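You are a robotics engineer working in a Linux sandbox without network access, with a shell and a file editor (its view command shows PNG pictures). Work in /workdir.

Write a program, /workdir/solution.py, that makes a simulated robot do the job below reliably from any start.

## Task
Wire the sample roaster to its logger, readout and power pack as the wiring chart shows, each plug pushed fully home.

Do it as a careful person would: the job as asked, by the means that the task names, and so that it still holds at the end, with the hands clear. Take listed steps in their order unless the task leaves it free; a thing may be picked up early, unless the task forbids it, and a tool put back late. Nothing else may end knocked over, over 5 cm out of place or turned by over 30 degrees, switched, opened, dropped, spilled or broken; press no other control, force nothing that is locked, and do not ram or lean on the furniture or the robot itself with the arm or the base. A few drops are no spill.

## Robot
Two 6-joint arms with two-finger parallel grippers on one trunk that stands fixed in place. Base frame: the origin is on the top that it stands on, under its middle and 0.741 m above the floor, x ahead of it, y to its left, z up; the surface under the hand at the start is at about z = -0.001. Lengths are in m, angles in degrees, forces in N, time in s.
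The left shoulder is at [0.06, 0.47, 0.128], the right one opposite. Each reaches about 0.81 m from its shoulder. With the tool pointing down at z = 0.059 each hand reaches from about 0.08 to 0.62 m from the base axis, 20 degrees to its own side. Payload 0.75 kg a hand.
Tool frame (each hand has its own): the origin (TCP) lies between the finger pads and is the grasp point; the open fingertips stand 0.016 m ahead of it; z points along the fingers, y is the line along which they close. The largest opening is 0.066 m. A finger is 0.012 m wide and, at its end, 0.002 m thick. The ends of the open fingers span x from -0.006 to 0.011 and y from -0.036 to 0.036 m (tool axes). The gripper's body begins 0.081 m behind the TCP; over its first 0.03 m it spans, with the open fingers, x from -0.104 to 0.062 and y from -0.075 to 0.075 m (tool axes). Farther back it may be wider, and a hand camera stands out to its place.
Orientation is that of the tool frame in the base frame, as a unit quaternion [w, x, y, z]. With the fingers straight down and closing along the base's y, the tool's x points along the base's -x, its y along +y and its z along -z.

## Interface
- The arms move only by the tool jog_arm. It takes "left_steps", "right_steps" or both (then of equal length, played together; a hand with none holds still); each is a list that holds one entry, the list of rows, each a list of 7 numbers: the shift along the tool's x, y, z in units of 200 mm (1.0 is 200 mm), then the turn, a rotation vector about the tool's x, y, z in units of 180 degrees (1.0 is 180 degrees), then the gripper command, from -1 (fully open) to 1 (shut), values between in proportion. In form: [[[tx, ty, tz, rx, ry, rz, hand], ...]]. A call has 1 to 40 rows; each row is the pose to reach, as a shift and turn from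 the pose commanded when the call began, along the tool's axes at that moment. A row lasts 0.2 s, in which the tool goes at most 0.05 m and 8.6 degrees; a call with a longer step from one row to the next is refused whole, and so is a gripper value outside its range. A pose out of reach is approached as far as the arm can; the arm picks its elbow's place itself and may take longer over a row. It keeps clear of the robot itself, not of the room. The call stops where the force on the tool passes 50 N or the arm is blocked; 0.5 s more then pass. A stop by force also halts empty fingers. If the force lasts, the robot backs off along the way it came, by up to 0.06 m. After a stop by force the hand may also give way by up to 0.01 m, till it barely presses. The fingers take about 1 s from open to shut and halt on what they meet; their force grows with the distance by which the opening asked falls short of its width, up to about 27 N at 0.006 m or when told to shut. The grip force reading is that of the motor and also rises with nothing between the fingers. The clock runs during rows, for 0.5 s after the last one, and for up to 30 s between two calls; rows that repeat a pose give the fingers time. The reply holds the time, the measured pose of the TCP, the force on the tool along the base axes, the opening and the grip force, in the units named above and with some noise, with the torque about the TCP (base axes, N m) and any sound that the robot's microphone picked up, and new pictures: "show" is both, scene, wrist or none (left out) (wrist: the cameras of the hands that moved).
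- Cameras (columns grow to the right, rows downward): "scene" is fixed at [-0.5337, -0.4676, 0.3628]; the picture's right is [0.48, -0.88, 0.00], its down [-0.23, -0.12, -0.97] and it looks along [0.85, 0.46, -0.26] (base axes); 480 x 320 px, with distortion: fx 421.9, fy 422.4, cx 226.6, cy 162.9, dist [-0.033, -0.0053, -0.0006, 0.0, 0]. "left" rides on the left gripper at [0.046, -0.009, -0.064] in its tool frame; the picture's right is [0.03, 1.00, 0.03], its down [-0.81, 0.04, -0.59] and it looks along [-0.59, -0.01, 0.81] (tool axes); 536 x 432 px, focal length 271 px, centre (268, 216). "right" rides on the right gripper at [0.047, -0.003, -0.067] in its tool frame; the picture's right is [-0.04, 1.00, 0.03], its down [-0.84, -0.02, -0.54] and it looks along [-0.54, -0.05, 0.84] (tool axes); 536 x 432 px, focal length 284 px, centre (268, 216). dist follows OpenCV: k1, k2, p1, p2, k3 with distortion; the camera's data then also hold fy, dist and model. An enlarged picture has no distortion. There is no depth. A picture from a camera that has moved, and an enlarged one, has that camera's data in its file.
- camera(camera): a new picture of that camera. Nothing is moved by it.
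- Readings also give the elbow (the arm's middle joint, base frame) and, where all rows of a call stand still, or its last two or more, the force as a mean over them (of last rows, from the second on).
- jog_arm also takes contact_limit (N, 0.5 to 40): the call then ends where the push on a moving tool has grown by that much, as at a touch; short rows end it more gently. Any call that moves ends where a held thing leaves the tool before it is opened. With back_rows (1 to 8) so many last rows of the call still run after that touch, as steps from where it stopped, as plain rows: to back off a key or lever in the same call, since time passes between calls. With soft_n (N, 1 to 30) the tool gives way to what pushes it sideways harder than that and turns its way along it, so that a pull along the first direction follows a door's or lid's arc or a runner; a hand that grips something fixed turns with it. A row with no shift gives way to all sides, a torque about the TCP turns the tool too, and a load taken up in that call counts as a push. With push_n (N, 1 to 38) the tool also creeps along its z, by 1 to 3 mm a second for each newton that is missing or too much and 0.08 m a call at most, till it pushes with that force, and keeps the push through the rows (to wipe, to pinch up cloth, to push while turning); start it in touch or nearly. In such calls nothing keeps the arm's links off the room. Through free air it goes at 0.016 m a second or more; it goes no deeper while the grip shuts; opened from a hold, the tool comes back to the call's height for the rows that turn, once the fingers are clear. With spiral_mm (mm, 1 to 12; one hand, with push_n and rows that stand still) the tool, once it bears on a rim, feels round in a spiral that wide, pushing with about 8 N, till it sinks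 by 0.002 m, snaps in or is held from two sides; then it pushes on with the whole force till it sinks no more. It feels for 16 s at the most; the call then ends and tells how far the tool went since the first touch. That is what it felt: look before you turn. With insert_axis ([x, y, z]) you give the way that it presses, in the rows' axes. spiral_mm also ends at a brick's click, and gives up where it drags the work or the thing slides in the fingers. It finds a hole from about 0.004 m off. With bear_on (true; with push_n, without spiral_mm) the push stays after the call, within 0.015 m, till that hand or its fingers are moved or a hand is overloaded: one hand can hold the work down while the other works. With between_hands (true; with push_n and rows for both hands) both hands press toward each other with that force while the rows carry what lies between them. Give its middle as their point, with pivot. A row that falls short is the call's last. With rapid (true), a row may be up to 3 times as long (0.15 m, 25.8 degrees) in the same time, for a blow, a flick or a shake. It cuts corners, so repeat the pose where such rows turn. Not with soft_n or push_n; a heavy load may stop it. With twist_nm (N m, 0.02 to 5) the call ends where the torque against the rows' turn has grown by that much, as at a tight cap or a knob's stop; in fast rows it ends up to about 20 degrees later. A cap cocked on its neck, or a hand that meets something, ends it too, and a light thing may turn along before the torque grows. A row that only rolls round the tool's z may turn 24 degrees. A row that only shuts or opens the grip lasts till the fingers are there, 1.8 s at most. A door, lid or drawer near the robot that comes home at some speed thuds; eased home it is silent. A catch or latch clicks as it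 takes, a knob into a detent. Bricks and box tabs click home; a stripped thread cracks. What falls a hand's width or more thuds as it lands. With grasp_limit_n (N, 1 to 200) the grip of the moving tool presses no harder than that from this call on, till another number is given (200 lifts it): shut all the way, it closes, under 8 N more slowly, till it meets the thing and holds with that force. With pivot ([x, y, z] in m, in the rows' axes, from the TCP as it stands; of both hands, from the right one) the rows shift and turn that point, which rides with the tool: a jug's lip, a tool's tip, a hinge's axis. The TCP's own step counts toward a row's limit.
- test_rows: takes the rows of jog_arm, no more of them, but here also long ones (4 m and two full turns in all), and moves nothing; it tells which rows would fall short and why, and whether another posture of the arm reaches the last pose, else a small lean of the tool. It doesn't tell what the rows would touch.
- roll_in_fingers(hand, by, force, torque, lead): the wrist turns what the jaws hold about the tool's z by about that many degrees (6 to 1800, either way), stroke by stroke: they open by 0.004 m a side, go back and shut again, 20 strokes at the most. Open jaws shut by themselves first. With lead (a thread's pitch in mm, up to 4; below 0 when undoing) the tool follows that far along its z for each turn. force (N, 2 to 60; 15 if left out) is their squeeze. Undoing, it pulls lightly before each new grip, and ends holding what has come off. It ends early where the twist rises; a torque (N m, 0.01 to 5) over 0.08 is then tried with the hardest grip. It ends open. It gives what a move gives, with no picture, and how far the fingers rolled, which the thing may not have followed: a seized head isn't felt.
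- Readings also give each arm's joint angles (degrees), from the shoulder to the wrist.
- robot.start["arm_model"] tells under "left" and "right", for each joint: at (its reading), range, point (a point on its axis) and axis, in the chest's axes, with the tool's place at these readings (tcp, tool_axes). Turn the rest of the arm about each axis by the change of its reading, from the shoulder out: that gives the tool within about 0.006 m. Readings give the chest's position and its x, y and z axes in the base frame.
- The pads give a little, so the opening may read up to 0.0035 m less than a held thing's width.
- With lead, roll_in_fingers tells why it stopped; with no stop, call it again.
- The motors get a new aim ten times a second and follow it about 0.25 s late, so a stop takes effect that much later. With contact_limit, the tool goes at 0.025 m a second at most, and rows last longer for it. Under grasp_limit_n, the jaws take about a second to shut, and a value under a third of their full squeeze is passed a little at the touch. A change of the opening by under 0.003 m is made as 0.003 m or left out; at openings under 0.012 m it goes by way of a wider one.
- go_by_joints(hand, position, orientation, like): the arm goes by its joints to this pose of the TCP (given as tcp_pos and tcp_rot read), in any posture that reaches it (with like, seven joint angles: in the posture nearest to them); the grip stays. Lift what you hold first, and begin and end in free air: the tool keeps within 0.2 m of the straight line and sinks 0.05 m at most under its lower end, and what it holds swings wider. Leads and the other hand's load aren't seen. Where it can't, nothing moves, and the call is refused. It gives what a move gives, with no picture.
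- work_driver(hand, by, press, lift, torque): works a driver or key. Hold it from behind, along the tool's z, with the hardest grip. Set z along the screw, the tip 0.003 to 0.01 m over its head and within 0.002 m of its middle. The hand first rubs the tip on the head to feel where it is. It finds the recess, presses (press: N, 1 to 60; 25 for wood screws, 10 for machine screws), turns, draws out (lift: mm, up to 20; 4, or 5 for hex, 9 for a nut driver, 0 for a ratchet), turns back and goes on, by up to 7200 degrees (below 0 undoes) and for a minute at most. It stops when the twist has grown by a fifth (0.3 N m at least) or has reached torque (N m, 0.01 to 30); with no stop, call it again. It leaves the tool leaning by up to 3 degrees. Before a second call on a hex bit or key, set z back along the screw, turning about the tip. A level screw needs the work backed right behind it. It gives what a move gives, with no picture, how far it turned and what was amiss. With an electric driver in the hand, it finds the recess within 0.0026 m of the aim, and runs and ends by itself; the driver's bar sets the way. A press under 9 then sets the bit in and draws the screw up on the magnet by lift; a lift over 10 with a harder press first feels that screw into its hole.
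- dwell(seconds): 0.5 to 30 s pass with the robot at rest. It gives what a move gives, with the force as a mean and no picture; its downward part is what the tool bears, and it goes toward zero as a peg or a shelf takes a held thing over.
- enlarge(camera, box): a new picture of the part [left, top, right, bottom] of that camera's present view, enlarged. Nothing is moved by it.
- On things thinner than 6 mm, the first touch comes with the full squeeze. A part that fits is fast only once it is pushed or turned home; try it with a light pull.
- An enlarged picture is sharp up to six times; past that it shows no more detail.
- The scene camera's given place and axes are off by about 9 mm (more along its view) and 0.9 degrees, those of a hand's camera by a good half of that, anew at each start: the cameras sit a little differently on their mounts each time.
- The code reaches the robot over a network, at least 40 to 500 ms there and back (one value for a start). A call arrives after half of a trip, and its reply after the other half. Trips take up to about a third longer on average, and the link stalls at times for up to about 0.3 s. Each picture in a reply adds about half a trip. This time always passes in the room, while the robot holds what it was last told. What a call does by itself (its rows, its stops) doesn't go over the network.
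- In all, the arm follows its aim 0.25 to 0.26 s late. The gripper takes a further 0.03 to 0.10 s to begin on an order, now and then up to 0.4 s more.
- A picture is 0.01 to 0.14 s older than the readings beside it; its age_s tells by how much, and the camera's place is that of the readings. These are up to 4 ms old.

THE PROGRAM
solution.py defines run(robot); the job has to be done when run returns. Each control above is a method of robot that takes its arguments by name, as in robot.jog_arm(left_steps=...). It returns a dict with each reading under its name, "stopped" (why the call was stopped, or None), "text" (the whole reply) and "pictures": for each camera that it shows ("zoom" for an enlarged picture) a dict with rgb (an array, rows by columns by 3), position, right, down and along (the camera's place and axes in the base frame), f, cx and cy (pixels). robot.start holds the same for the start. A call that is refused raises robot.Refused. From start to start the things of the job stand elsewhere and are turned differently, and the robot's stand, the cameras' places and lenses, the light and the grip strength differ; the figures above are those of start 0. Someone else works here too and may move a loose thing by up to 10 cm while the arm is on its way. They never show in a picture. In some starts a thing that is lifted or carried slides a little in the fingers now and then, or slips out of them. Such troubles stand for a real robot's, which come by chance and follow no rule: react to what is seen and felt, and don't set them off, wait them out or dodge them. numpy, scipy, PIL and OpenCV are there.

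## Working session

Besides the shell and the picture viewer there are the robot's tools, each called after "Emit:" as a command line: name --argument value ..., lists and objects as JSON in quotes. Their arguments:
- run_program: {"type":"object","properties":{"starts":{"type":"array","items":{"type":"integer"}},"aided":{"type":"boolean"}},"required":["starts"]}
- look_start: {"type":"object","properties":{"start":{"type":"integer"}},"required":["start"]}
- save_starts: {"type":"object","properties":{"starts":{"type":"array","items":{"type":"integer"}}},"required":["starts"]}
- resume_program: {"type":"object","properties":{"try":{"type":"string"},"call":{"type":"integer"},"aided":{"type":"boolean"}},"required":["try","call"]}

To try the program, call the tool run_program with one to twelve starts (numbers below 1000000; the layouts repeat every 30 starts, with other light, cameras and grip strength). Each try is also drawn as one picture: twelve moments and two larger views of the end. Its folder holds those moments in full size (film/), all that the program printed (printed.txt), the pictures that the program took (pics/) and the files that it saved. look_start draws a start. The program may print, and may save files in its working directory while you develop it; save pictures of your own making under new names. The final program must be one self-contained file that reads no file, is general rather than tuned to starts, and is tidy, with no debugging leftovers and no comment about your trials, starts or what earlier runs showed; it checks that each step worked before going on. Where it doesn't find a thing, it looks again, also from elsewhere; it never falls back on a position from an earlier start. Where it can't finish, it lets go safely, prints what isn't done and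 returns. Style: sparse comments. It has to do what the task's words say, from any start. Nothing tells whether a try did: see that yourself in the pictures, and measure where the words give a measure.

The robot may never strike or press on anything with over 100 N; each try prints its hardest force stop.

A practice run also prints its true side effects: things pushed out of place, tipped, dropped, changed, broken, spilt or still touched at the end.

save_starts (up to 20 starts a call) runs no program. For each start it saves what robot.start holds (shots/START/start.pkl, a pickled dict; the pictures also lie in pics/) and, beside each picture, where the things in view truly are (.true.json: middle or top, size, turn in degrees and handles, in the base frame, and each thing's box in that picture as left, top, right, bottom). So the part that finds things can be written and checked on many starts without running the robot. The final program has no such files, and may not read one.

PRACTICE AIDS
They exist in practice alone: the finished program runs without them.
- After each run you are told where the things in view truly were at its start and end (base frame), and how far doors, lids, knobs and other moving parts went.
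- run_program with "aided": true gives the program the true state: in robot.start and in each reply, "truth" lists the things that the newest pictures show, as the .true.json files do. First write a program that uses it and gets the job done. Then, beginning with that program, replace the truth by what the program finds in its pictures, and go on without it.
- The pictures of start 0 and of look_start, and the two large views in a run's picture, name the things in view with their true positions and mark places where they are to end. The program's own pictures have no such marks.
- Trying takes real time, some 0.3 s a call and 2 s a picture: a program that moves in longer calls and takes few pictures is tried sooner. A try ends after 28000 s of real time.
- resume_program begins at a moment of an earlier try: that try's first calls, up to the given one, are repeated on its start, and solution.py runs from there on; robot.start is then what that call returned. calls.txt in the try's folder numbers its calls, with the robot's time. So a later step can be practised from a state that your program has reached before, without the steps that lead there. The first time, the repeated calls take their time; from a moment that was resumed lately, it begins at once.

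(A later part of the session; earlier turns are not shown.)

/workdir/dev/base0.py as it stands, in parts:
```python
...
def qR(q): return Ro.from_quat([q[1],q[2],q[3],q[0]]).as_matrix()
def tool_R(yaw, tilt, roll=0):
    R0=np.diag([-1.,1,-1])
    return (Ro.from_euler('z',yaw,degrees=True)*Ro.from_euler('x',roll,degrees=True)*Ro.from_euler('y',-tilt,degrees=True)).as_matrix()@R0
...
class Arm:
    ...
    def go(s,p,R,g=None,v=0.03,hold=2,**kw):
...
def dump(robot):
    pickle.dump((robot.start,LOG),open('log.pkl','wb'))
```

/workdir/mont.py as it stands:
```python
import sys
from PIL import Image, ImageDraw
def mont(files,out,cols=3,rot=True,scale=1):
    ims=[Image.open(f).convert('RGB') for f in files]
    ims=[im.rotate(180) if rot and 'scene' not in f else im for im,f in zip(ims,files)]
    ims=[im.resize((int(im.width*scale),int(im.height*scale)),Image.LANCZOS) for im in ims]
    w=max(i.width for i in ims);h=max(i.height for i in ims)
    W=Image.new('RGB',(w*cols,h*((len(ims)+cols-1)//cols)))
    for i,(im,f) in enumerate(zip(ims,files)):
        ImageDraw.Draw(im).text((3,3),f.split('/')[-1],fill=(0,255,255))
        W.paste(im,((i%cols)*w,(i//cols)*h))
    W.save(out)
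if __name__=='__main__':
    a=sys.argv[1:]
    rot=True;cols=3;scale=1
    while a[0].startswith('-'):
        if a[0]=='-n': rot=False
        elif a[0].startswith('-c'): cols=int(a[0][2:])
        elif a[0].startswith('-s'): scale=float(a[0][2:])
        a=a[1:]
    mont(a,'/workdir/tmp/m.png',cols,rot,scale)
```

```bash
cd /workdir; cat > tmp/a1.py <<'EOF'
import pickle,sys; sys.path.insert(0,'dev')
from base0 import *
st,LOG=pickle.load(open('runs/006_start2/log.pkl','rb'))
def fk(m,q,chest):
    R=np.eye(3);t=np.zeros(3);ax=[];pt=[]
    for j in range(7):
        a=np.array(m['axis'][j]);p=np.array(m['point'][j])
        if j==2: continue
        a=a/np.linalg.norm(a)
        ax.append(R@a);pt.append(R@p+t+chest)
        Q=Ro.from_rotvec(a*np.radians(q[j]-m['at'][j])).as_matrix()
        t=t+R@(p-Q@p);R=R@Q
    return R@np.array(m['tcp'])+t+chest,R@np.array(m['tool_axes']).T,np.array(ax),np.array(pt)
if __name__=='__main__':
  keys=set()
  for i,(n,p,R,o) in enumerate(LOG):
    new=set(o)-keys
    if keys and new: print(i,{k:o[k] for k in new})
    keys|=set(o)
    pf,Rf,_,_=fk(st['arm_model'][n],o[n+'_joint angles'],np.array(st['chest position']))
    if i%8==0 or 84<i<89: print(i,n,o[n+'_joint angles'],(pf-o[n+'_tcp_pos'])*1000,Ro.from_matrix(Rf@qR(o[n+'_tcp_rot']).T).as_rotvec(degrees=True).round(2),o['t'])
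  print(LOG[86][3]['text'][-400:])
EOF
python3 tmp/a1.py; cd runs/006_start2/pics; ls | grep png | sed -n 42,50p | tr '\n' ' '; python3 /workdir/mont.py -c4 -s0.7 $(ls *.png | sed -n 44,47p) $(ls *.png | sed -n 90,93p) $(ls ../../006_start1/pics/*.png | sed -n '47,48p;93,94p')
```

```text
0 left [41.6, -19.4, 0.0, 115.5, 0.4, 83.8, 41.7] [ 0.0443  0.1543 -0.1329] [-0.01  0.03 -0.03] 2.6
1 {'right hand out of reach, approached as far as the arm can': 'row 8 (row 8: the arm is stretched; short by 0.013 m and 1.0 degrees)', "right joints allow a turn about the tool's z of": [100.0, -250.0]}
8 right [36.9, -13.2, 0.0, 109.6, 3.2, 56.7, 19.5] [-0.103   0.3645  0.1735] [ 0.03 -0.11  0.03] 25.0
16 right [22.2, -3.3, 0.0, 118.6, 7.1, 43.8, 3.4] [-0.1698  0.2158  0.114 ] [0.01 0.03 0.03] 45.4
24 right [48.5, 11.6, 0.0, 104.4, -15.7, 52.8, 48.7] [ 0.0308  0.1359 -0.2066] [-0.03  0.04 -0.06] 66.4
32 right [15.7, -6.0, 0.0, 116.4, 40.7, 38.7, -39.5] [-0.364   0.3457  0.028 ] [0.02 0.02 0.1 ] 85.5
40 right [64.4, 23.5, 0.0, 73.3, -40.9, 76.3, 73.3] [ 0.2581 -0.2909  0.1171] [ 0.    0.06 -0.12] 107.9
48 left [66.8, 10.2, 0.0, 111.0, -19.5, 38.1, 59.0] [ 0.1117 -0.0531 -0.049 ] [-0.01 -0.11 -0.06] 126.2
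56 left [49.2, 1.0, 0.0, 121.0, -11.6, 38.1, -11.8] [ 0.2166 -0.0491 -0.0896] [-0.02 -0.01 -0.01] 146.3
64 left [66.9, 37.6, 0.0, 43.4, -20.8, 92.5, 60.6] [-0.1261 -0.2466 -0.1537] [ 0.05 -0.01 -0.04] 165.4
72 left [58.9, -1.3, 0.0, 116.7, -4.2, 38.3, 35.9] [-0.2875  0.523  -0.2061] [ 0.1  -0.05  0.03] 183.5
80 left [34.6, -22.2, 0.0, 137.3, 38.3, 25.5, -37.6] [-0.0662  0.1162 -0.1287] [0.05 0.02 0.02] 200.8
85 left [37.7, -26.7, 0.0, 156.7, 79.8, -0.4, -89.4] [ 0.1123  0.1504 -0.0955] [0.02 0.07 0.04] 212.1
86 {'left hand out of reach, approached as far as the arm can': "row 1 (row 1: the arm can't take that pose from this posture; short by 0.026 m and 4.0 degrees)"}
86 left [37.7, -26.7, 0.0, 156.7, 79.8, -0.4, -89.4] [ 0.1123  0.1504 -0.0955] [0.02 0.07 0.04] 213.0
87 left [37.7, -26.7, 0.0, 156.7, 79.8, -0.4, -89.4] [ 0.1123  0.1504 -0.0955] [0.02 0.07 0.04] 213.8
88 left [38.0, -26.7, 0.0, 156.8, 79.8, -0.6, -89.4] [ 0.0891 -0.0613 -0.4653] [ 0.11  0.06 -0.01] 215.7
 0.987, 0.083]
right_force: [-3.9, 1.1, -1.8]
right_ft_torque: [-0.06, -0.06, -0.05]
right_grip_width: 0.0655
right_finger_force: 0.1
right_joint angles: [-3.7, -8.7, 0.0, 111.1, 8.3, 85.2, -19.5]
right_elbow: [0.073, -0.4711, 0.4338]
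left joints allow a turn about the tool's z of: [160.0, -360.0]
chest position: [-0.0, 0.0001, 0.128]
chest axes: [[1.0, 0.0, 0.0], [0.0, 1.0, 0.0], [0.0, 0.0, 1.0]]
056_right.png 057_right.png 059_right.png 060_right.png 061_right.png 062_right.png 064_right.png 065_right.png 068_left.png 
```

View /workdir/tmp/m.png

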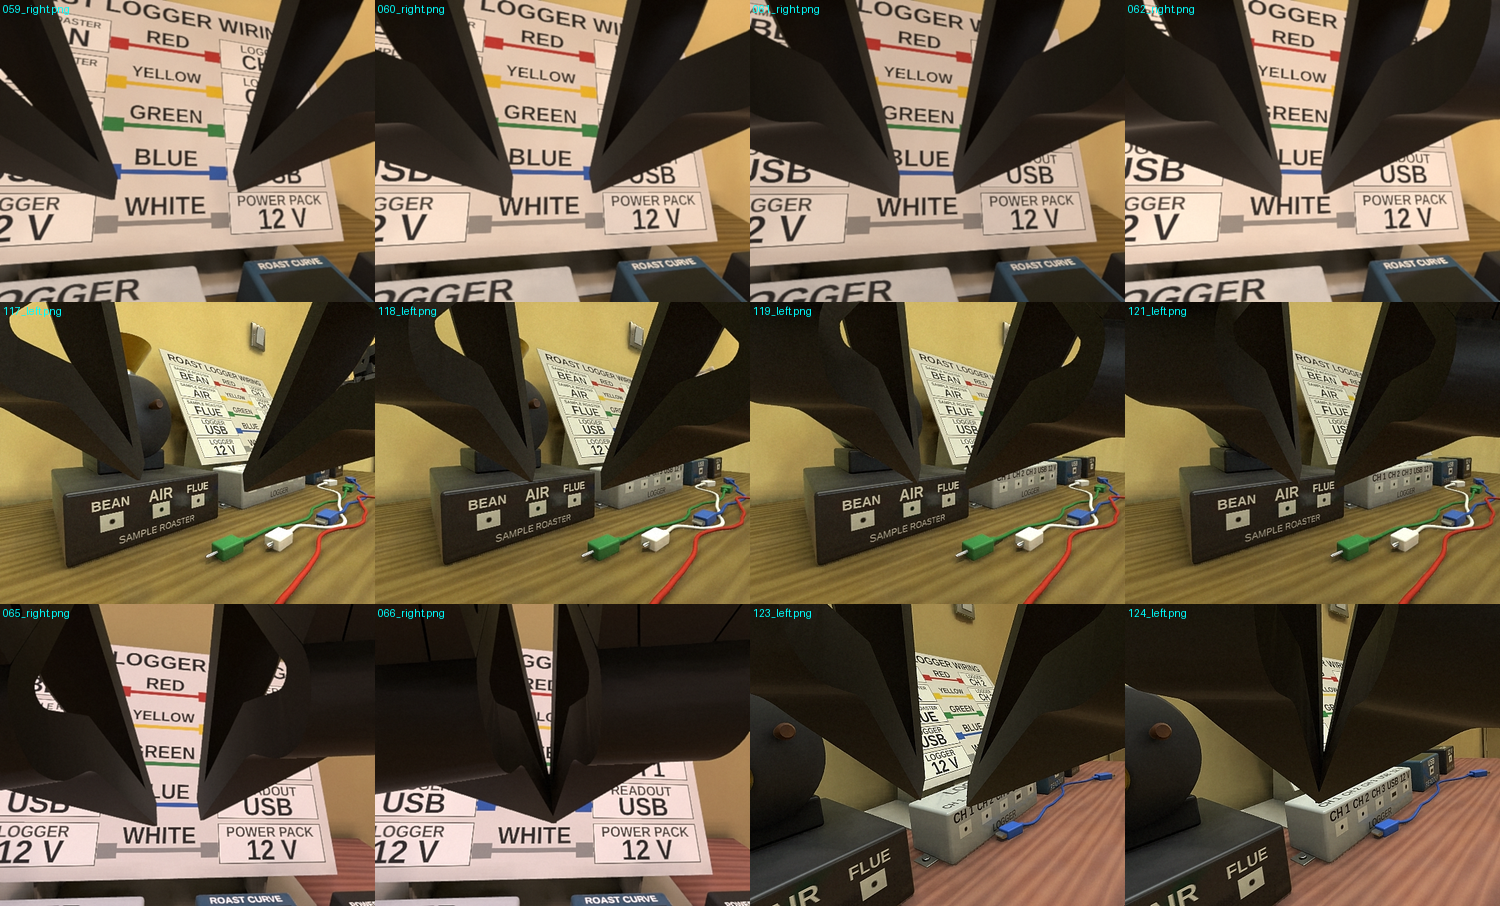

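```bash
cd /workdir; cat > tmp/sfm.py <<'EOF'
import pickle,sys,cv2; sys.path.insert(0,'dev'); sys.path.insert(0,'tmp')
from base0 import *
run=sys.argv[1]
st,LOG=pickle.load(open(run+'/log.pkl','rb'))
V=[(n,o) for n,p,R,o in LOG if n in o['pictures'] and o[n+'_grip_width']>0.06]
masks={}
for h in('left','right'):
    G=np.array([o['pictures'][n]['rgb'].max(2) for n,o in V if n==h])
    masks[h]=cv2.erode((np.percentile(G,75,axis=0)>75).astype(np.uint8),np.ones((11,11)))
sift=cv2.SIFT_create(1500,contrastThreshold=0.03,enable_precise_upscale=True)
F=[]
for n,o in V:
    c=o['pictures'][n]
    k,d=sift.detectAndCompute(cv2.cvtColor(c['rgb'],cv2.COLOR_RGB2GRAY),masks[n])
    uv=np.array([p.pt for p in k])+0.5
    F.append(((uv-[c['cx'],c['cy']])/c['f'],np.sqrt(d/d.sum(1,keepdims=True))))
par={}
def find(a):
    while par.setdefault(a,a)!=a:
        par[a]=par[par[a]]; a=par[a]
    return a
def cam(i):
    c=V[i][1]['pictures'][V[i][0]]; return np.array([c['right'],c['down'],c['along']]).T,c['position']
members={}
edges=[]
for i in range(len(V)):
  for j in range(i):
    S=F[i][1]@F[j][1].T; D=np.sqrt(np.maximum(2-2*S,0))
    b=D.argmin(1); d2=np.partition(D,1,axis=1)
    ok=(d2[:,0]<0.7*d2[:,1])&(D.argmin(0)[b]==np.arange(len(b)))
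    a=np.nonzero(ok)[0]; b=b[ok]
    if len(a)<15: continue
    (Ri,pi),(Rj,pj)=cam(i),cam(j)
    E,m=cv2.findEssentialMat(F[i][0][a],F[j][0][b],np.eye(3),cv2.RANSAC,0.999,0.7/300)
    if m is None or m.sum()<15: continue
    for x,y in zip(a[m.ravel()>0],b[m.ravel()>0]): edges.append((D[x,y],(i,x),(j,y)))
for d,a,b in sorted(edges):
    ra,rb=find(a),find(b)
    if ra==rb: continue
    A=members.setdefault(ra,{a[0]:a[1]});B=members.setdefault(rb,{b[0]:b[1]})
    if set(A)&set(B): continue
    par[rb]=ra; A.update(B); del members[rb]
tracks=[[(i,F[i][0][k]) for i,k in m.items()] for m in members.values() if len(m)>=5]
print(len(tracks),sum(map(len,tracks)))
for n,o in V: o['pictures'][n].pop('rgb')
pickle.dump((st['arm_model'],V,tracks),open(run+'/tracks.pkl','wb'))
EOF
cat > tmp/ba.py <<'EOF'
import pickle,sys; sys.path.insert(0,'dev')
from base0 import *
import scipy.sparse as sp, scipy.sparse.linalg as spl
def fk(m,q,chest=np.array([0,0,.128])):
    R=np.eye(3);t=np.zeros(3);ax=[];pt=[]
    for j in range(7):
        a=np.array(m['axis'][j]);p=np.array(m['point'][j])
        if j==2: continue
        a=a/np.linalg.norm(a)
        ax.append(R@a);pt.append(R@p+t+chest)
        Q=Ro.from_rotvec(a*np.radians(q[j]-m['at'][j])).as_matrix()
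        t=t+R@(p-Q@p);R=R@Q
    return R@np.array(m['tcp'])+t+chest,R@np.array(m['tool_axes']).T,np.array(ax),np.array(pt)
def skew(v):
    z=np.zeros(len(v)); return np.stack([np.stack([z,-v[:,2],v[:,1]],1),np.stack([v[:,2],z,-v[:,0]],1),np.stack([-v[:,1],v[:,0],z],1)],1)
if __name__=='__main__':
  run=sys.argv[1]
  AM,V,tracks=pickle.load(open(run+'/tracks.pkl','rb'))
  R0=np.array([Ro.from_matrix(np.array([o['pictures'][n][k] for k in('right','down','along')]).T).as_matrix() for n,o in V]);P0=np.array([o['pictures'][n]['position'] for n,o in V])
  hand=np.array([n=='right' for n,o in V]).astype(int)
  vi=np.array([i for t in tracks for i,_ in t]);ti=np.array([k for k,t in enumerate(tracks) for _ in t]);uv=np.array([u for t in tracks for _,u in t])
  d=np.einsum('nij,nj->ni',R0[vi],np.c_[uv,np.ones(len(uv))]);d/=np.linalg.norm(d,axis=1)[:,None]
  M=np.eye(3)-d[:,:,None]*d[:,None];A=np.zeros((len(tracks),3,3));b=np.zeros((len(tracks),3))
  np.add.at(A,ti,M);np.add.at(b,ti,np.einsum('nij,nj->ni',M,P0[vi]));X=np.linalg.solve(A+0.01*np.eye(3),(b+0.01*np.array([.55,0,.1]))[...,None])[...,0]
  R=R0.copy();P=P0.copy();nv=len(V);K=np.zeros((2,4))
  for it in range(40):
    Y=np.einsum('nji,nj->ni',R[vi],X[ti]-P[vi]);Y[:,2]=np.maximum(Y[:,2],0.03);u=Y[:,:2]/Y[:,2:];k=K[hand[vi]];r2=(uv**2).sum(1)[:,None]
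    r=(u+uv*(k[:,:1]+k[:,1:2]*r2)+k[:,2:]-uv)*300
    e=np.linalg.norm(r,axis=1);s=max(0.6,30*0.7**it);w=1/np.sqrt(1+(e/s)**2)/0.3
    J=np.zeros((len(u),2,3));J[:,0,0]=J[:,1,1]=1/Y[:,2];J[:,:,2]=-u/Y[:,2:];J*=300
    JX=J@R[vi].transpose(0,2,1);JR=JX@skew(X[ti]-P[vi]);JK=np.concatenate([uv[:,:,None],(uv*r2)[:,:,None],np.tile(np.eye(2),(len(u),1,1))],2)*300
    JJ=np.concatenate([-JX,JR,JX,JK],2)*w[:,None,None]
    N=6*nv+3*len(X)+8
    cols=np.concatenate([6*vi[:,None]+np.arange(6),6*nv+8+3*ti[:,None]+np.arange(3),6*nv+4*hand[vi][:,None]+np.arange(4)],1)
    S=sp.csr_matrix((JJ.ravel(),(np.repeat(np.arange(2*len(u)),13),np.repeat(cols,2,0).ravel())),shape=(2*len(u),N))
    pw=np.r_[np.tile([1/.05]*3+[1/.2]*3,nv),np.ones(8)*float(sys.argv[2]),np.zeros(3*len(X))]**2
    pr=np.r_[np.c_[P-P0,Ro.from_matrix(R@R0.transpose(0,2,1)).as_rotvec()].ravel(),K.ravel(),np.zeros(3*len(X))]
    dx=-spl.spsolve((S.T@S+sp.diags(pw+(1e4 if it<10 else 1))).tocsc(),S.T@(r*w[:,None]).ravel()+pw*pr)
    c=dx[:6*nv].reshape(-1,6);P+=c[:,:3];R=Ro.from_rotvec(c[:,3:]).as_matrix()@R;K+=dx[6*nv:6*nv+8].reshape(2,4);X+=dx[6*nv+8:].reshape(-1,3)
  print('med',np.median(e),(e<1).mean(),K*[1,1,300,300])
  H=np.zeros((nv,6,6));Jc=JJ[:,:,:6];np.add.at(H,vi,Jc.transpose(0,2,1)@Jc)
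  pickle.dump((AM,V,R0,P0,R,P,H,X,np.bincount(vi,e<1,nv)),open(run+'/ba.pkl','wb'))
  for i in range(0,nv,7): print(i,V[i][0],(e[vi==i]<1).sum(),((P-P0)[i]*1000).round(1),Ro.from_matrix(R[i]@R0[i].T).as_rotvec(degrees=True).round(2))
EOF
for r in runs/006_start2 runs/006_start1; do (python3 tmp/sfm.py $r; python3 tmp/ba.py $r 30) > $r/out.txt 2>&1 & done; wait; cat runs/006_start*/out.txt
```

```text
2917 40143
med 7.042701348172608e-05 1.0 [[  1.       0.      14.2715   0.9528]
 [  1.       0.     -12.9343   4.4025]]
0 right 503 [ 8.8 -7.3 20.6] [-3.51 -9.69 -1.92]
7 right 642 [-4.4 -3.7 -8.8] [-2.62  4.03 -0.39]
14 right 361 [-15.1  12.1  -0.7] [2.16 3.13 7.43]
21 right 513 [ 2.1  8.4 17.9] [ 5.93 -6.17  2.22]
28 right 646 [-0.6 21.1 -7.4] [5.94 3.2  8.65]
35 right 803 [ 0.  -5.7  0.5] [-1.3  -0.22 -2.41]
42 left 733 [ -8.3 -11.9 -15.6] [-1.21  7.81 -5.32]
49 left 214 [16.5  3.3 31.7] [ -9.08 -13.19   6.1 ]
56 left 491 [3.9 2.8 4.1] [-0.42 -2.46  2.11]
63 left 685 [  1.7 -14.   14.3] [-4.68 -6.15 -5.45]
70 left 681 [-16.  -14.8 -30.8] [-0.09 16.58 -7.95]
77 left 86 [16.5 13.7  4.8] [-0.82 -3.03 11.44]
2763 36338
med 7.583946556456211e-05 1.0 [[ 1.      0.     10.8859 -1.8415]
 [ 1.      0.     -9.6668  4.7033]]
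0 right 403 [  5.9 -13.3  21.7] [-5.94 -8.58 -3.66]
7 right 585 [-5.5 -2.6 -8.7] [-1.79  4.1  -0.1 ]
14 right 301 [-17.5  17.   -1.8] [2.94 3.93 8.5 ]
21 right 377 [ 3.1 11.6 20.5] [ 5.79 -7.07  3.14]
28 right 658 [ 2.1 17.6 -7.5] [5.36 2.27 6.8 ]
35 right 788 [-1.4 -9.9  1.5] [-2.29 -0.29 -4.02]
42 left 590 [ -8.7  -7.5 -15. ] [ 0.26  7.51 -3.9 ]
49 left 221 [18.1  1.4 32. ] [-10.68 -12.27   6.59]
56 left 494 [5.4 2.9 5. ] [-0.86 -2.99  2.64]
63 left 613 [  0.9 -13.   14.6] [-5.36 -5.78 -4.8 ]
70 left 610 [-16.9 -10.4 -30.1] [ 2.29 16.02 -6.81]
77 left 97 [19.9 12.3  6.1] [-1.64 -3.44 12.38]
```

```bash
cd /workdir; sed -i 's/r=(u+uv\*(k\[:,:1\]+k\[:,1:2\]\*r2)+k\[:,2:\]-uv)\*300/r=(u+u*(k[:,:1]+k[:,1:2]*r2)+k[:,2:]-uv)*300/; s/JK=np.concatenate(\[uv\[:,:,None\],(uv\*r2)/JK=np.concatenate([u[:,:,None],(u*r2)/; s/np.ones(8)\*float(sys.argv\[2\])/np.ones(8)*(1e6 if it<20 else float(sys.argv[2]))/' tmp/ba.py
for r in runs/006_start2 runs/006_start1; do (python3 tmp/ba.py $r 30 | head -2; python3 tmp/ba.py $r 1e7) > $r/out.txt 2>&1 & done; wait; cat runs/006_start*/out.txt
```

```text
med 0.2351096411272781 0.8413422016291757 [[ 0.0004 -0.      0.0213  0.102 ]
 [ 0.0004 -0.0005 -0.119   0.0804]]
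med 0.23493819697848548 0.8413172906857983 [[ 0. -0.  0.  0.]
 [ 0. -0. -0.  0.]]
0 right 408 [ 0.9 -3.9 -0.2] [-3.4   0.91  0.86]
7 right 571 [ 4.  -0.8  0.8] [-2.42  1.14  2.13]
14 right 287 [ 1.   4.2 -1.3] [-1.83  1.9   2.68]
21 right 461 [1.1 1.7 2.1] [-1.63  1.77  3.28]
28 right 581 [ 4.7 -2.1  6. ] [-2.29  0.26  0.57]
35 right 713 [ 4.8 -3.1  5.4] [-2.45 -0.24  1.26]
42 left 638 [-3.3 -1.  -4.2] [ 2.53 -1.67 -1.81]
49 left 147 [0.4 0.9 1. ] [ 2.99 -0.52 -3.26]
56 left 398 [ 2.2  1.  -0.3] [ 2.87 -1.18 -2.26]
63 left 575 [-0.9  1.3  0.7] [ 2.54 -1.17 -2.2 ]
70 left 560 [-1.1 -2.1 -2.4] [ 2.4  -1.8  -1.72]
77 left 59 [-3.5 -0.8 -2.5] [ 2.45  0.29 -4.34]
med 0.28137474223523573 0.8173537343827398 [[ 0.0001 -0.      0.0264  0.2221]
 [ 0.0008 -0.0002 -0.1827 -0.1077]]
med 0.28170565139569376 0.8175188507898068 [[-0. -0.  0.  0.]
 [ 0. -0. -0. -0.]]
0 right 307 [  9.8 -12.   -0.7] [-1.17  0.63 -3.28]
7 right 490 [-0.6  2.5 -3.1] [ 1.12  2.19 -2.69]
14 right 235 [-1.8 10.5  0.9] [ 3.38  1.56 -2.02]
21 right 330 [ 4.3  8.7 -0.7] [ 2.44  1.99 -2.68]
28 right 581 [  7.7 -12.   -4.4] [-0.81  0.27 -3.88]
35 right 669 [11.  -9.6 -5.2] [-0.85  0.48 -4.5 ]
42 left 502 [-7.8  3.  -1.8] [-1.08 -0.63  1.39]
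49 left 135 [-4.5  0.2  4.6] [-1.38 -1.4   2.25]
56 left 399 [-9.   0.4 -0.7] [-1.27 -0.99  1.69]
63 left 493 [-7.3  0.9  0.1] [-1.07 -1.05  1.72]
70 left 492 [-8.7  2.2 -5.5] [-1.02 -0.56  1.3 ]
77 left 72 [0.3 0.3 4.7] [-1.   -1.56  2.56]
```

```bash
cd /workdir; cat > tmp/fitk.py <<'EOF'
import pickle,sys; sys.path.insert(0,'dev'); sys.path.insert(0,'tmp')
from base0 import *
from ba import fk
from scipy.optimize import least_squares
np.set_printoptions(precision=2)
run=sys.argv[1]
AM,V,R0,P0,R,P,H,X,cnt=pickle.load(open(run+'/ba.pkl','rb'))
hand=np.array([n=='right' for n,o in V]).astype(int)
Q=np.array([o[n+'_joint angles'] for n,o in V])
FK=[fk(AM[n],o[n+'_joint angles']) for n,o in V]
TP,TR,AX,PT=[np.array([f[k] for f in FK]) for k in range(4)]
q=np.radians(Q[:,[0,1,3,4,5,6]])
g=np.array([0,0,-1.])
def tau(j,c): return np.einsum('ni,ni->n',AX[:,j],np.cross(c-PT[:,j],g))
coms=[PT[:,2],PT[:,4],TP-0.1*TR[:,:,2]]
T=np.zeros((len(V),6))
for j in range(6):
    T[:,j]=tau(j,TP-0.11*TR[:,:,2]-0.01*TR[:,:,0])*7+(tau(j,PT[:,3])*7 if j<3 else 0)+(tau(j,(PT[:,2]*2+PT[:,1])/3)*8 if j<2 else 0)
dq=np.sign(np.diff(q,axis=0,prepend=q[:1]))
qm=np.array([q[hand==h].mean(0) for h in (0,1)])[hand]
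feats={'off':np.ones_like(q),'flex':T,'back':dq,'gain':q-qm,'quad':(q-qm)**2,'sgn':np.tanh(T/0.05)}
good=cnt>100
Lc=np.array([np.linalg.cholesky(np.linalg.inv(np.linalg.inv(h+np.eye(6))*4+np.diag([.0003**2]*3+[.0007**2]*3))).T for h in H])
def fit(names,geo=False,show=True):
    nf=len(names);na=6*nf+6+(36 if geo else 0)
    def model(x):
        a=x[7:].reshape(2,na)[hand]
        d=sum(a[:,6+6*k:12+6*k]*feats[n] for k,n in enumerate(names))
        Rm=R0@Ro.from_rotvec(a[:,3:6]).as_matrix();Pm=P0+np.einsum('nij,nj->ni',TR,a[:,:3])*0.3
        for j in range(5,-1,-1):
            Qm=Ro.from_rotvec(AX[:,j]*d[:,j:j+1]).as_matrix()
            Pm=PT[:,j]+np.einsum('nij,nj->ni',Qm,Pm-PT[:,j]);Rm=Qm@Rm
            if geo:
                if j==0: B=np.tile(np.eye(3),(len(V),1,1))
                else:
                    e=AX[:,j-1] if j!=2 else (PT[:,2]-PT[:,1])/0.306
                    B=np.stack([AX[:,j],e,np.cross(AX[:,j],e)],2)
                gg=a[:,na-36+6*j:na-30+6*j]
                Qm=Ro.from_rotvec(np.einsum('nij,nj->ni',B,gg[:,3:])*.2).as_matrix()
                Pm=PT[:,j]+np.einsum('nij,nj->ni',Qm,Pm-PT[:,j])+np.einsum('nij,nj->ni',B,gg[:,:3])*.05;Rm=Qm@Rm
        G=Ro.from_rotvec(x[3:6]).as_matrix()
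        return np.c_[(Pm@G.T)*(1+x[6])+x[:3]-P,Ro.from_matrix(G@Rm@R.transpose(0,2,1)).as_rotvec()],Pm,Rm
    def res(x): return np.r_[np.einsum('nij,nj->ni',Lc,model(x)[0])[good].ravel(),x[7:]/0.04]
    s=least_squares(res,np.zeros(7+2*na),loss='soft_l1',f_scale=3)
    e,Pm,Rm=model(s.x)
    print(names,geo,'cost %.0f'%s.cost,'rms mm',e[good,:3].std(0)*1000,'deg',np.degrees(e[good,3:].std(0)))
    if show:
        for a in s.x[7:].reshape(2,na): print('  cam',a[:3]*300,np.degrees(a[3:6]),*[(n+str(np.degrees(a[6+6*k:12+6*k]))) for k,n in enumerate(names)])
    return e
fit(['off']);fit(['off','flex']);fit(['off','flex','back']);fit(['off','flex','gain']);fit(['off','flex','sgn']);fit(['off','flex'],True,False);fit(['off','flex','back','sgn','gain','quad'],True,False)
EOF
python3 tmp/fitk.py runs/006_start2 > tmp/o1 & python3 tmp/fitk.py runs/006_start1 > tmp/o2; wait; cat tmp/o1 tmp/o2
```

```text
['off'] False cost 203 rms mm [0.29 0.28 0.33] deg [0.06 0.06 0.05]
  cam [ 4.61  2.44 -5.26] [-0.08  0.34 -0.49] off[ 0.04 -0.59  0.53  1.59 -0.34  0.33]
  cam [-2.61  1.39  4.15] [-0.26 -0.19  0.42] off[-1.38 -0.28 -0.22  2.33  3.76  1.77]
['off', 'flex'] False cost 171 rms mm [0.27 0.31 0.3 ] deg [0.05 0.05 0.04]
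  cam [ 4.55  2.33 -5.42] [-0.07  0.3  -0.44] off[ 0.09 -0.62  0.4   1.58 -0.33  0.41] flex[-0.    0.    0.04 -0.05 -0.05 -1.64]
  cam [-2.38  1.52  3.66] [-0.17 -0.46  0.71] off[-1.36 -0.55  0.02  2.29  3.77  1.44] flex[-0.    0.03 -0.04 -0.25 -0.22 -1.04]
['off', 'flex', 'back'] False cost 167 rms mm [0.27 0.31 0.31] deg [0.05 0.05 0.04]
  cam [ 4.53  2.35 -5.39] [-0.07  0.28 -0.41] off[ 0.09 -0.63  0.4   1.58 -0.33  0.44] flex[-0.    0.    0.04 -0.05 -0.06 -1.62] back[ 0. -0. -0. -0. -0.  0.]
  cam [-2.36  1.63  3.66] [-0.17 -0.5   0.78] off[-1.36 -0.54  0.02  2.29  3.76  1.36] flex[-0.    0.03 -0.04 -0.29 -0.21 -0.9 ] back[-0.01 -0.01 -0.01 -0.01  0.01  0.  ]
['off', 'flex', 'gain'] False cost 146 rms mm [0.21 0.28 0.29] deg [0.05 0.05 0.04]
  cam [ 4.08  1.92 -5.63] [-0.06  0.3  -0.45] off[ 0.07 -0.31  0.59  1.58 -0.36  0.41] flex[-0.   -0.07 -0.    0.03 -0.08 -2.28] gain[ 0.02  0.19 -0.23  0.07 -0.08  0.04]
  cam [-2.39  1.95  3.23] [-0.13 -0.5   0.65] off[-1.32 -0.55  0.38  2.31  3.7   1.49] flex[ 0.    0.03 -0.14 -0.45 -0.24 -0.56] gain[-0.15 -0.31 -0.26 -0.03 -0.12 -0.03]
['off', 'flex', 'sgn'] False cost 170 rms mm [0.27 0.31 0.3 ] deg [0.05 0.05 0.04]
  cam [ 4.55  2.34 -5.41] [-0.07  0.3  -0.43] off[ 0.09 -0.31  0.2   1.58 -0.33  0.41] flex[-0.    0.    0.04 -0.02 -0.05 -0.04] sgn[-0.   -0.31  0.2  -0.01  0.   -0.09]
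  cam [-2.41  1.58  3.66] [-0.18 -0.5   0.77] off[-1.36 -0.27  0.01  2.29  3.76  1.38] flex[ 0.    0.03 -0.04 -0.28 -0.27 -0.02] sgn[-0.   -0.27  0.01  0.01  0.02 -0.06]
['off', 'flex'] True cost 85 rms mm [0.16 0.19 0.22] deg [0.03 0.04 0.03]
['off', 'flex', 'back', 'sgn', 'gain', 'quad'] True cost 71 rms mm [0.15 0.18 0.2 ] deg [0.03 0.04 0.03]
['off'] False cost 500 rms mm [0.29 0.34 1.13] deg [0.2  0.12 0.03]
  cam [ 4.64  2.35 -0.03] [-0.02 -0.36  0.49] off[ 1.19  0.26 -0.23 -3.1   0.48 -0.49]
  cam [-2.69  1.47 -7.06] [-0.23  0.56 -1.02] off[ 0.49  0.17 -0.15 -1.96  1.59  0.14]
['off', 'flex'] False cost 491 rms mm [0.29 0.33 1.1 ] deg [0.2  0.12 0.03]
  cam [ 4.7   2.4  -0.08] [-0.01 -0.4   0.52] off[ 1.19  0.22 -0.06 -3.11  0.48 -0.43] flex[ 0.    0.   -0.04  0.04 -0.02 -0.11]
  cam [-2.58  1.46 -7.18] [-0.22  0.56 -1.03] off[ 0.49  0.16  0.25 -1.96  1.61  0.14] flex[ 0.    0.   -0.11  0.   -0.01  0.96]
['off', 'flex', 'back'] False cost 484 rms mm [0.29 0.33 1.07] deg [0.19 0.12 0.03]
  cam [ 4.64  2.41 -0.08] [-0.01 -0.37  0.49] off[ 1.19  0.22 -0.06 -3.11  0.48 -0.47] flex[-0.    0.   -0.04  0.06 -0.   -0.03] back[-0.    0.01  0.01  0.   -0.   -0.  ]
  cam [-2.58  1.42 -7.08] [-0.22  0.57 -1.04] off[ 0.49  0.14  0.13 -1.94  1.62  0.14] flex[-0.    0.01 -0.09  0.01 -0.03  0.89] back[-0.01 -0.02  0.01 -0.01 -0.   -0.01]
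['off', 'flex', 'gain'] False cost 369 rms mm [0.34 0.47 0.55] deg [0.12 0.09 0.03]
  cam [4.89 2.76 0.63] [-0.07 -0.5   0.64] off[ 1.2  -0.06 -0.1  -3.13  0.51 -0.28] flex[ 0.    0.05 -0.02  0.18 -0.04 -0.1 ] gain[ 0.13 -0.06  0.19  0.01  0.06  0.01]
  cam [-2.17  1.41 -6.85] [-0.29  0.53 -0.9 ] off[ 0.43  3.9  -1.69 -1.95  1.57 -0.02] flex[-0.   -0.63  0.43  0.14  0.05 -0.36] gain[0.04 3.49 0.1  0.04 0.13 0.05]
['off', 'flex', 'sgn'] False cost 490 rms mm [0.29 0.33 1.1 ] deg [0.19 0.12 0.03]
  cam [ 4.7   2.42 -0.09] [-0.02 -0.4   0.53] off[ 1.19  0.11 -0.03 -3.11  0.48 -0.42] flex[-0.    0.   -0.04 -0.01  0.    0.01] sgn[-0.    0.11 -0.03  0.02 -0.01 -0.  ]
  cam [-2.56  1.38 -7.18] [-0.22  0.62 -1.11] off[ 0.49  0.08  0.12 -1.96  1.59  0.24] flex[ 0.    0.   -0.12 -0.   -0.1  -0.56] sgn[0.   0.08 0.12 0.   0.04 0.09]
['off', 'flex'] True cost 450 rms mm [0.26 0.31 1.04] deg [0.19 0.11 0.03]
['off', 'flex', 'back', 'sgn', 'gain', 'quad'] True cost 248 rms mm [0.2  0.27 0.52] deg [0.09 0.06 0.03]
```

```bash
cd /workdir; sed -i '$d' tmp/fitk.py; cat >> tmp/fitk.py <<'EOF'
e=fit(['off'])
for i in np.lexsort((T[:,1],hand))[::2]: print(i,hand[i],int(cnt[i]),Q[i],T[i,1:5],e[i,:3]*1000,np.degrees(e[i,3:]))
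EOF
python3 tmp/fitk.py runs/006_start1 | cut -c1-170
```

```text
['off'] False cost 500 rms mm [0.29 0.34 1.13] deg [0.2  0.12 0.03]
  cam [ 4.64  2.35 -0.03] [-0.02 -0.36  0.49] off[ 1.19  0.26 -0.23 -3.1   0.48 -0.49]
  cam [-2.69  1.47 -7.06] [-0.23  0.56 -1.02] off[ 0.49  0.17 -0.15 -1.96  1.59  0.14]
78 0 143 [ 37.6 -22.3   0.  152.9  91.4  -5.9 -96.1] [2.04 3.18 0.04 0.03] [ 0.44 -0.67 -0.17] [-0.03  0.03  0.03]
79 0 243 [  38.2  -19.9    0.   140.8  165.8  -14.9 -174.7] [ 2.6   3.49  0.03 -0.47] [ 0.03 -0.21 -0.02] [ 0.05  0.01 -0.06]
73 0 268 [ 32.9 -18.3   0.  134.3  32.2  21.9 -28.5] [ 2.9   3.63 -0.11  0.38] [0.12 0.29 0.68] [-0.01  0.07  0.06]
59 0 301 [ 48.1 -11.3   0.  134.3 -21.4  26.4  44.5] [3.31 3.32 0.11 0.33] [ 0.58 -0.05  0.14] [-0.02  0.03 -0.04]
64 0 255 [ 47.   -8.5   0.  134.5 -60.4  26.6  62.2] [3.54 3.26 0.2  0.08] [ 0.14 -0.46 -0.41] [-0.03 -0.02 -0.01]
66 0 344 [ 49.5  -1.1   0.  118.1 -17.5  36.7  45.6] [4.49 3.45 0.13 0.3 ] [ 0.23  0.17 -0.07] [ 0.    0.04 -0.03]
60 0 458 [ 55.5  -0.1   0.  118.9 -16.8  27.9  50.7] [4.6  3.46 0.11 0.36] [0.08 0.06 0.29] [-0.01  0.01 -0.  ]
75 0 427 [ 52.1   1.7   0.  120.8 -50.5  23.   77.9] [4.72 3.39 0.19 0.19] [ 0.1  -0.25  0.2 ] [-0.    0.08 -0.01]
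49 0 147 [ 44.5   5.    0.  116.5 -12.8  39.4  -8.7] [4.91 3.26 0.06 0.26] [ 0.09  0.26 -0.13] [-0.04  0.08 -0.05]
65 0 394 [ 53.4   2.9   0.  111.9  -4.9  38.9  37.7] [4.95 3.51 0.07 0.33] [-0.09  0.18  0.36] [ 0.    0.01 -0.03]
74 0 401 [ 61.8   8.5   0.  116.8 -38.6  26.3  76.5] [5.22 3.23 0.18 0.21] [-0.1  -0.11  0.25] [-0.01  0.01 -0.02]
69 0 368 [53.1  2.5  0.  98.6 -0.5 40.9 23.5] [5.27 3.87 0.03 0.44] [-0.3   0.2   0.29] [ 0.02 -0.02  0.03]
46 0 457 [ 63.    9.5   0.  107.1 -28.8  40.6  78.7] [5.51 3.42 0.23 0.2 ] [0.17 0.1  0.34] [ 0.   -0.01  0.  ]
72 0 361 [56.1  8.9  0.  98.8 -8.2 49.  24.9] [5.68 3.64 0.09 0.3 ] [ 0.06  0.02 -0.29] [-0.01 -0.05 -0.01]
41 0 315 [ 60.7  14.4   0.  104.9 -19.1  40.4  58.9] [5.88 3.32 0.16 0.23] [-0.2  -0.21  0.03] [ 0.    0.01 -0.02]
70 0 560 [ 72.8  12.9   0.   87.  -45.5  60.1  92.2] [6.11 3.7  0.43 0.12] [-0.34  0.08  0.02] [-0.01 -0.03  0.04]
68 0 471 [ 56.2  17.4   0.   81.1 -14.4  58.8  30.5] [6.6  3.76 0.16 0.29] [-0.27  0.47 -0.51] [-0.01 -0.05  0.01]
54 0 314 [ 72.6  26.4   0.   94.1 -64.8  37.2 110.1] [ 6.99  3.38  0.33 -0.02] [-0.3  -0.11  0.47] [ 0.   -0.01  0.01]
53 0 461 [ 65.   26.5   0.   80.4 -39.4  63.8  79.4] [7.13 3.51 0.39 0.05] [ 0.05  0.25 -0.25] [-0.01 -0.01  0.02]
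45 0 267 [ 66.4  46.4   0.   56.7 -42.7  70.4  94.1] [8.52 3.52 0.44 0.01] [-0.35  0.41 -0.04] [-0.02  0.06 -0.01]
61 0 409 [ 68.   49.8   0.   30.4 -46.5  90.3  70.1] [8.71 3.53 0.49 0.12] [-0.05  0.36 -0.27] [ 0.01 -0.02  0.03]
9 1 346 [  7.7 -17.3   0.  113.9  36.1  60.5 -50.5] [ 3.15  3.78 -0.35  0.22] [-0.03 -0.21  0.5 ] [-0.    0.01 -0.06]
3 1 500 [ 30.4 -11.9   0.  106.8  10.9  58.8  18.6] [ 3.76  3.83 -0.07  0.33] [0.02 0.03 0.13] [-0.02 -0.02 -0.  ]
38 1 360 [  3.2   2.    0.  123.   48.2  53.8 -58. ] [ 4.39  3.04 -0.33 -0.06] [-0.17 -0.05 -0.1 ] [-0.01 -0.03 -0.03]
7 1 571 [27.1 -4.4  0.  97.1 12.5 62.9  2.1] [ 4.52  3.82 -0.11  0.31] [ 0.24  0.05 -0.03] [-0.02  0.04  0.02]
26 1 348 [ 19.1   1.9   0.  118.4  43.5  48.6 -37.2] [ 4.62  3.27 -0.29  0.07] [ 0.04 -0.01  0.4 ] [ 0.01  0.03 -0.02]
36 1 481 [  3.5   1.5   0.  105.1  33.3  75.  -40.3] [ 4.73  3.42 -0.35  0.  ] [-0.07 -0.35  0.24] [-0.01  0.04  0.03]
6 1 500 [ 61.3   1.    0.   99.8 -26.7  65.8  86.6] [4.86 3.61 0.31 0.12] [ 0.19 -0.13  0.18] [ 0.03 -0.01  0.01]
15 1 332 [ 15.6   8.9   0.  102.9  14.2  51.6 -12.2] [ 5.54  3.5  -0.12  0.23] [ 0.23  0.12 -0.16] [-0.02  0.    0.02]
31 1 467 [  9.9   8.    0.   98.6  44.1  50.7 -47.1] [ 5.63  3.69 -0.34  0.17] [0.05 0.   0.21] [0.   0.03 0.03]
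27 1 590 [46.7  8.4  0.  92.6 -7.1 53.5 65. ] [5.72 3.74 0.12 0.29] [ 0.12 -0.03 -0.21] [0.01 0.04 0.02]
23 1 324 [40.7 15.2  0.  96.1 -8.4 54.6 30.3] [6.11 3.48 0.1  0.21] [-0.18 -0.1  -0.02] [-0.    0.07  0.03]
18 1 329 [ 16.1  15.4   0.   97.7  26.3  51.3 -15.8] [ 6.12  3.47 -0.2   0.19] [-0.01 -0.15 -0.37] [0.   0.03 0.05]
11 1 610 [52.9 15.4  0.  66.2 -4.1 88.  38.5] [6.28 3.63 0.09 0.17] [-0.39 -0.15 -0.4 ] [-0.03 -0.04  0.03]
22 1 542 [47.7 13.8  0.  78.7 -9.9 56.3 59. ] [6.36 3.85 0.15 0.35] [ 0.06 -0.36 -0.16] [0.   0.02 0.03]
24 1 620 [ 57.9  17.2   0.   84.8 -22.5  65.6  60. ] [6.42 3.61 0.26 0.15] [-0.18 -0.04 -0.13] [-0.01 -0.03 -0.01]
39 1 627 [ 58.   22.1   0.   72.1 -36.5  70.   61.2] [6.95 3.71 0.39 0.16] [-0.39  0.09 -0.36] [ 0.01  0.   -0.04]
40 1 608 [ 58.   22.3   0.   71.8 -36.5  70.1  61.6] [6.97 3.7  0.39 0.16] [-0.45 -0.06 -0.36] [ 0.02 -0.01 -0.03]
20 1 632 [ 56.3  26.3   0.   55.6 -18.   91.1  71.6] [7.16 3.56 0.25 0.1 ] [-0.12 -0.32 -0.66] [-0.02 -0.    0.03]
4 1 516 [52.4 31.6  0.  51.4 -8.7 84.7 80.3] [7.64 3.62 0.16 0.14] [-0.2  -0.15 -0.55] [-0.03  0.01  0.04]
13 1 562 [ 60.8  49.7   0.   18.6 -32.7 111.7  73. ] [8.39 3.22 0.35 0.05] [0.92 0.89 7.91] [ 1.38 -0.82  0.02]
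```

```bash
cd /workdir
cat dev/base0.py > solution.py; sed -n '/^def fk/,/return R@/p' tmp/ba.py >> solution.py; cat >> solution.py <<'EOF'
def run(robot):
    R=Arm(robot,'right'); L=Arm(robot,'left')
    L.go([0.25,0.3,0.2],tool_R(0,0))
    o=R.go([0.36,-0.08,0.06],tool_R(0,25))
    m=robot.start['arm_model']['right']
    q=np.array(o['right_joint angles']); rec=[(q.copy(),o)]
    e=np.array([1,1,0,-1,1,1,1.])
    for d in [0.2]*10+[-0.2]*12+[0]*3+[0.2]*10+[-1.5,0,0,1.5,0,0]+[0.05]*6+[-0.05]*4:
        p0,R0,_,_=fk(m,q); q=q+d*e; p1,R1,_,_=fk(m,q)
        row=[*(R0.T@(p1-p0)/0.2),*(Ro.from_matrix(R0.T@R1).as_rotvec()/np.pi),-1]
        o=robot.jog_arm(right_steps=[[[float(x) for x in row]]*2],show='wrist'); o['pictures']['right'].pop('rgb')
        rec.append((q.copy(),o))
    pickle.dump((m,rec),open('rec.pkl','wb'))
EOF
cat > tmp/a2.py <<'EOF'
import pickle,sys; sys.path.insert(0,'dev'); sys.path.insert(0,'tmp')
from base0 import *
from ba import fk
np.set_printoptions(precision=2)
m,rec=pickle.load(open(sys.argv[1]+'/rec.pkl','rb'))
def cam(o):
    c=o['pictures']['right'];return np.array([c['right'],c['down'],c['along']]).T
q0,o0=rec[0];p,R,ax,pt=fk(m,q0);J=np.c_[np.cross(ax,p-pt),ax].T
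for q,o in rec:
    dx=np.r_[np.array(o['right_tcp_pos'])-o0['right_tcp_pos'],Ro.from_matrix(cam(o)@cam(o0).T).as_rotvec()]
    e=np.array([1,1,-1,1,1,1])
    print('%.2f'%(q-q0)[0],np.degrees(np.linalg.solve(J,dx))*e,(J.T@np.r_[o['right_force'],o['right_ft_torque']])*e,o['t'])
EOF
```

```text
(no output)
```

Emit:
run_program --starts '[2]'

```text
start 2: the program ran to its end; ended at 59 s after 53 calls; force stops 0; side effects: none; picture: runs/007_start2/film.png
truly, at the start (base frame, m): red lead middle [0.299, 0.044, -0.001]; red plug middle [0.28, 0.275, 0.002], turned 18.0 degrees; red plug middle [0.256, -0.155, 0.003], turned 121.0 degrees; yellow lead middle [0.173, -0.04, -0.001]; yellow plug middle [0.161, 0.186, 0.002], turned 7.0 degrees; yellow plug middle [0.067, -0.217, 0.002], turned 102.0 degrees; green lead middle [0.345, 0.01, -0.001]; green plug middle [0.356, 0.204, 0.002], turned -3.0 degrees; green plug middle [0.344, -0.184, 0.002], turned -177.0 degrees; blue lead middle [0.322, -0.129, -0.001]; blue plug middle [0.318, 0.042, 0.003], turned -4.0 degrees; blue plug middle [0.364, -0.293, 0.003], turned -156.0 degrees; white lead middle [0.339, -0.039, 0.0]; white plug middle [0.332, 0.147, 0.002], turned 0.0 degrees; white plug middle [0.387, -0.216, 0.002], turned 164.0 degrees; wiring chart middle [0.582, -0.11, 0.16], turned -92.0 degrees
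truly, at the end (base frame, m): red lead middle [0.299, 0.044, -0.001]; red plug middle [0.28, 0.275, 0.002], turned 18.0 degrees; yellow lead middle [0.173, -0.04, -0.001]; yellow plug middle [0.161, 0.186, 0.002], turned 7.0 degrees; yellow plug middle [0.067, -0.217, 0.002], turned 102.0 degrees; green lead middle [0.345, 0.01, -0.001]; green plug middle [0.356, 0.204, 0.002], turned -3.0 degrees; green plug middle [0.344, -0.184, 0.002], turned -177.0 degrees; blue lead middle [0.322, -0.129, -0.001]; blue plug middle [0.318, 0.042, 0.003], turned -4.0 degrees; blue plug middle [0.364, -0.293, 0.003], turned -156.0 degrees; white lead middle [0.339, -0.039, 0.0]; white plug middle [0.332, 0.147, 0.002], turned 0.0 degrees; white plug middle [0.387, -0.216, 0.002], turned 164.0 degrees; tube cap middle [0.26, 0.382, 0.003], turned -57.0 degrees; tube cap middle [0.204, 0.414, 0.003], turned -115.0 degrees
left cmd [0.25 0.3  0.2 ] err [ 0.     -0.0005 -0.0007] [-0.34  0.11  0.23] None [2.3, -3.1, 1.4] 0.066
right cmd [ 0.36 -0.08  0.06] err [0.0015 0.0019 0.006 ] [ 0.5  -0.43 -0.12] None [1.1, 0.2, 2.4] 0.066
```

```bash
cd /workdir; python3 tmp/a2.py $(ls -d runs/*_start2 | tail -1)
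```

```text
Traceback (most recent call last):
  File "/workdir/tmp/a2.py", line 10, in <module>
    dx=np.r_[np.array(o['right_tcp_pos'])-o0['right_tcp_pos'],Ro.from_matrix(cam(o)@cam(o0).T).as_rotvec()]
                                                                             ~~~^^^
  File "/workdir/tmp/a2.py", line 7, in cam
    c=o['pictures']['right'];return np.array([c['right'],c['down'],c['along']]).T
      ~~~~~~~~~~~~~^^^^^^^^^
KeyError: 'right'
```

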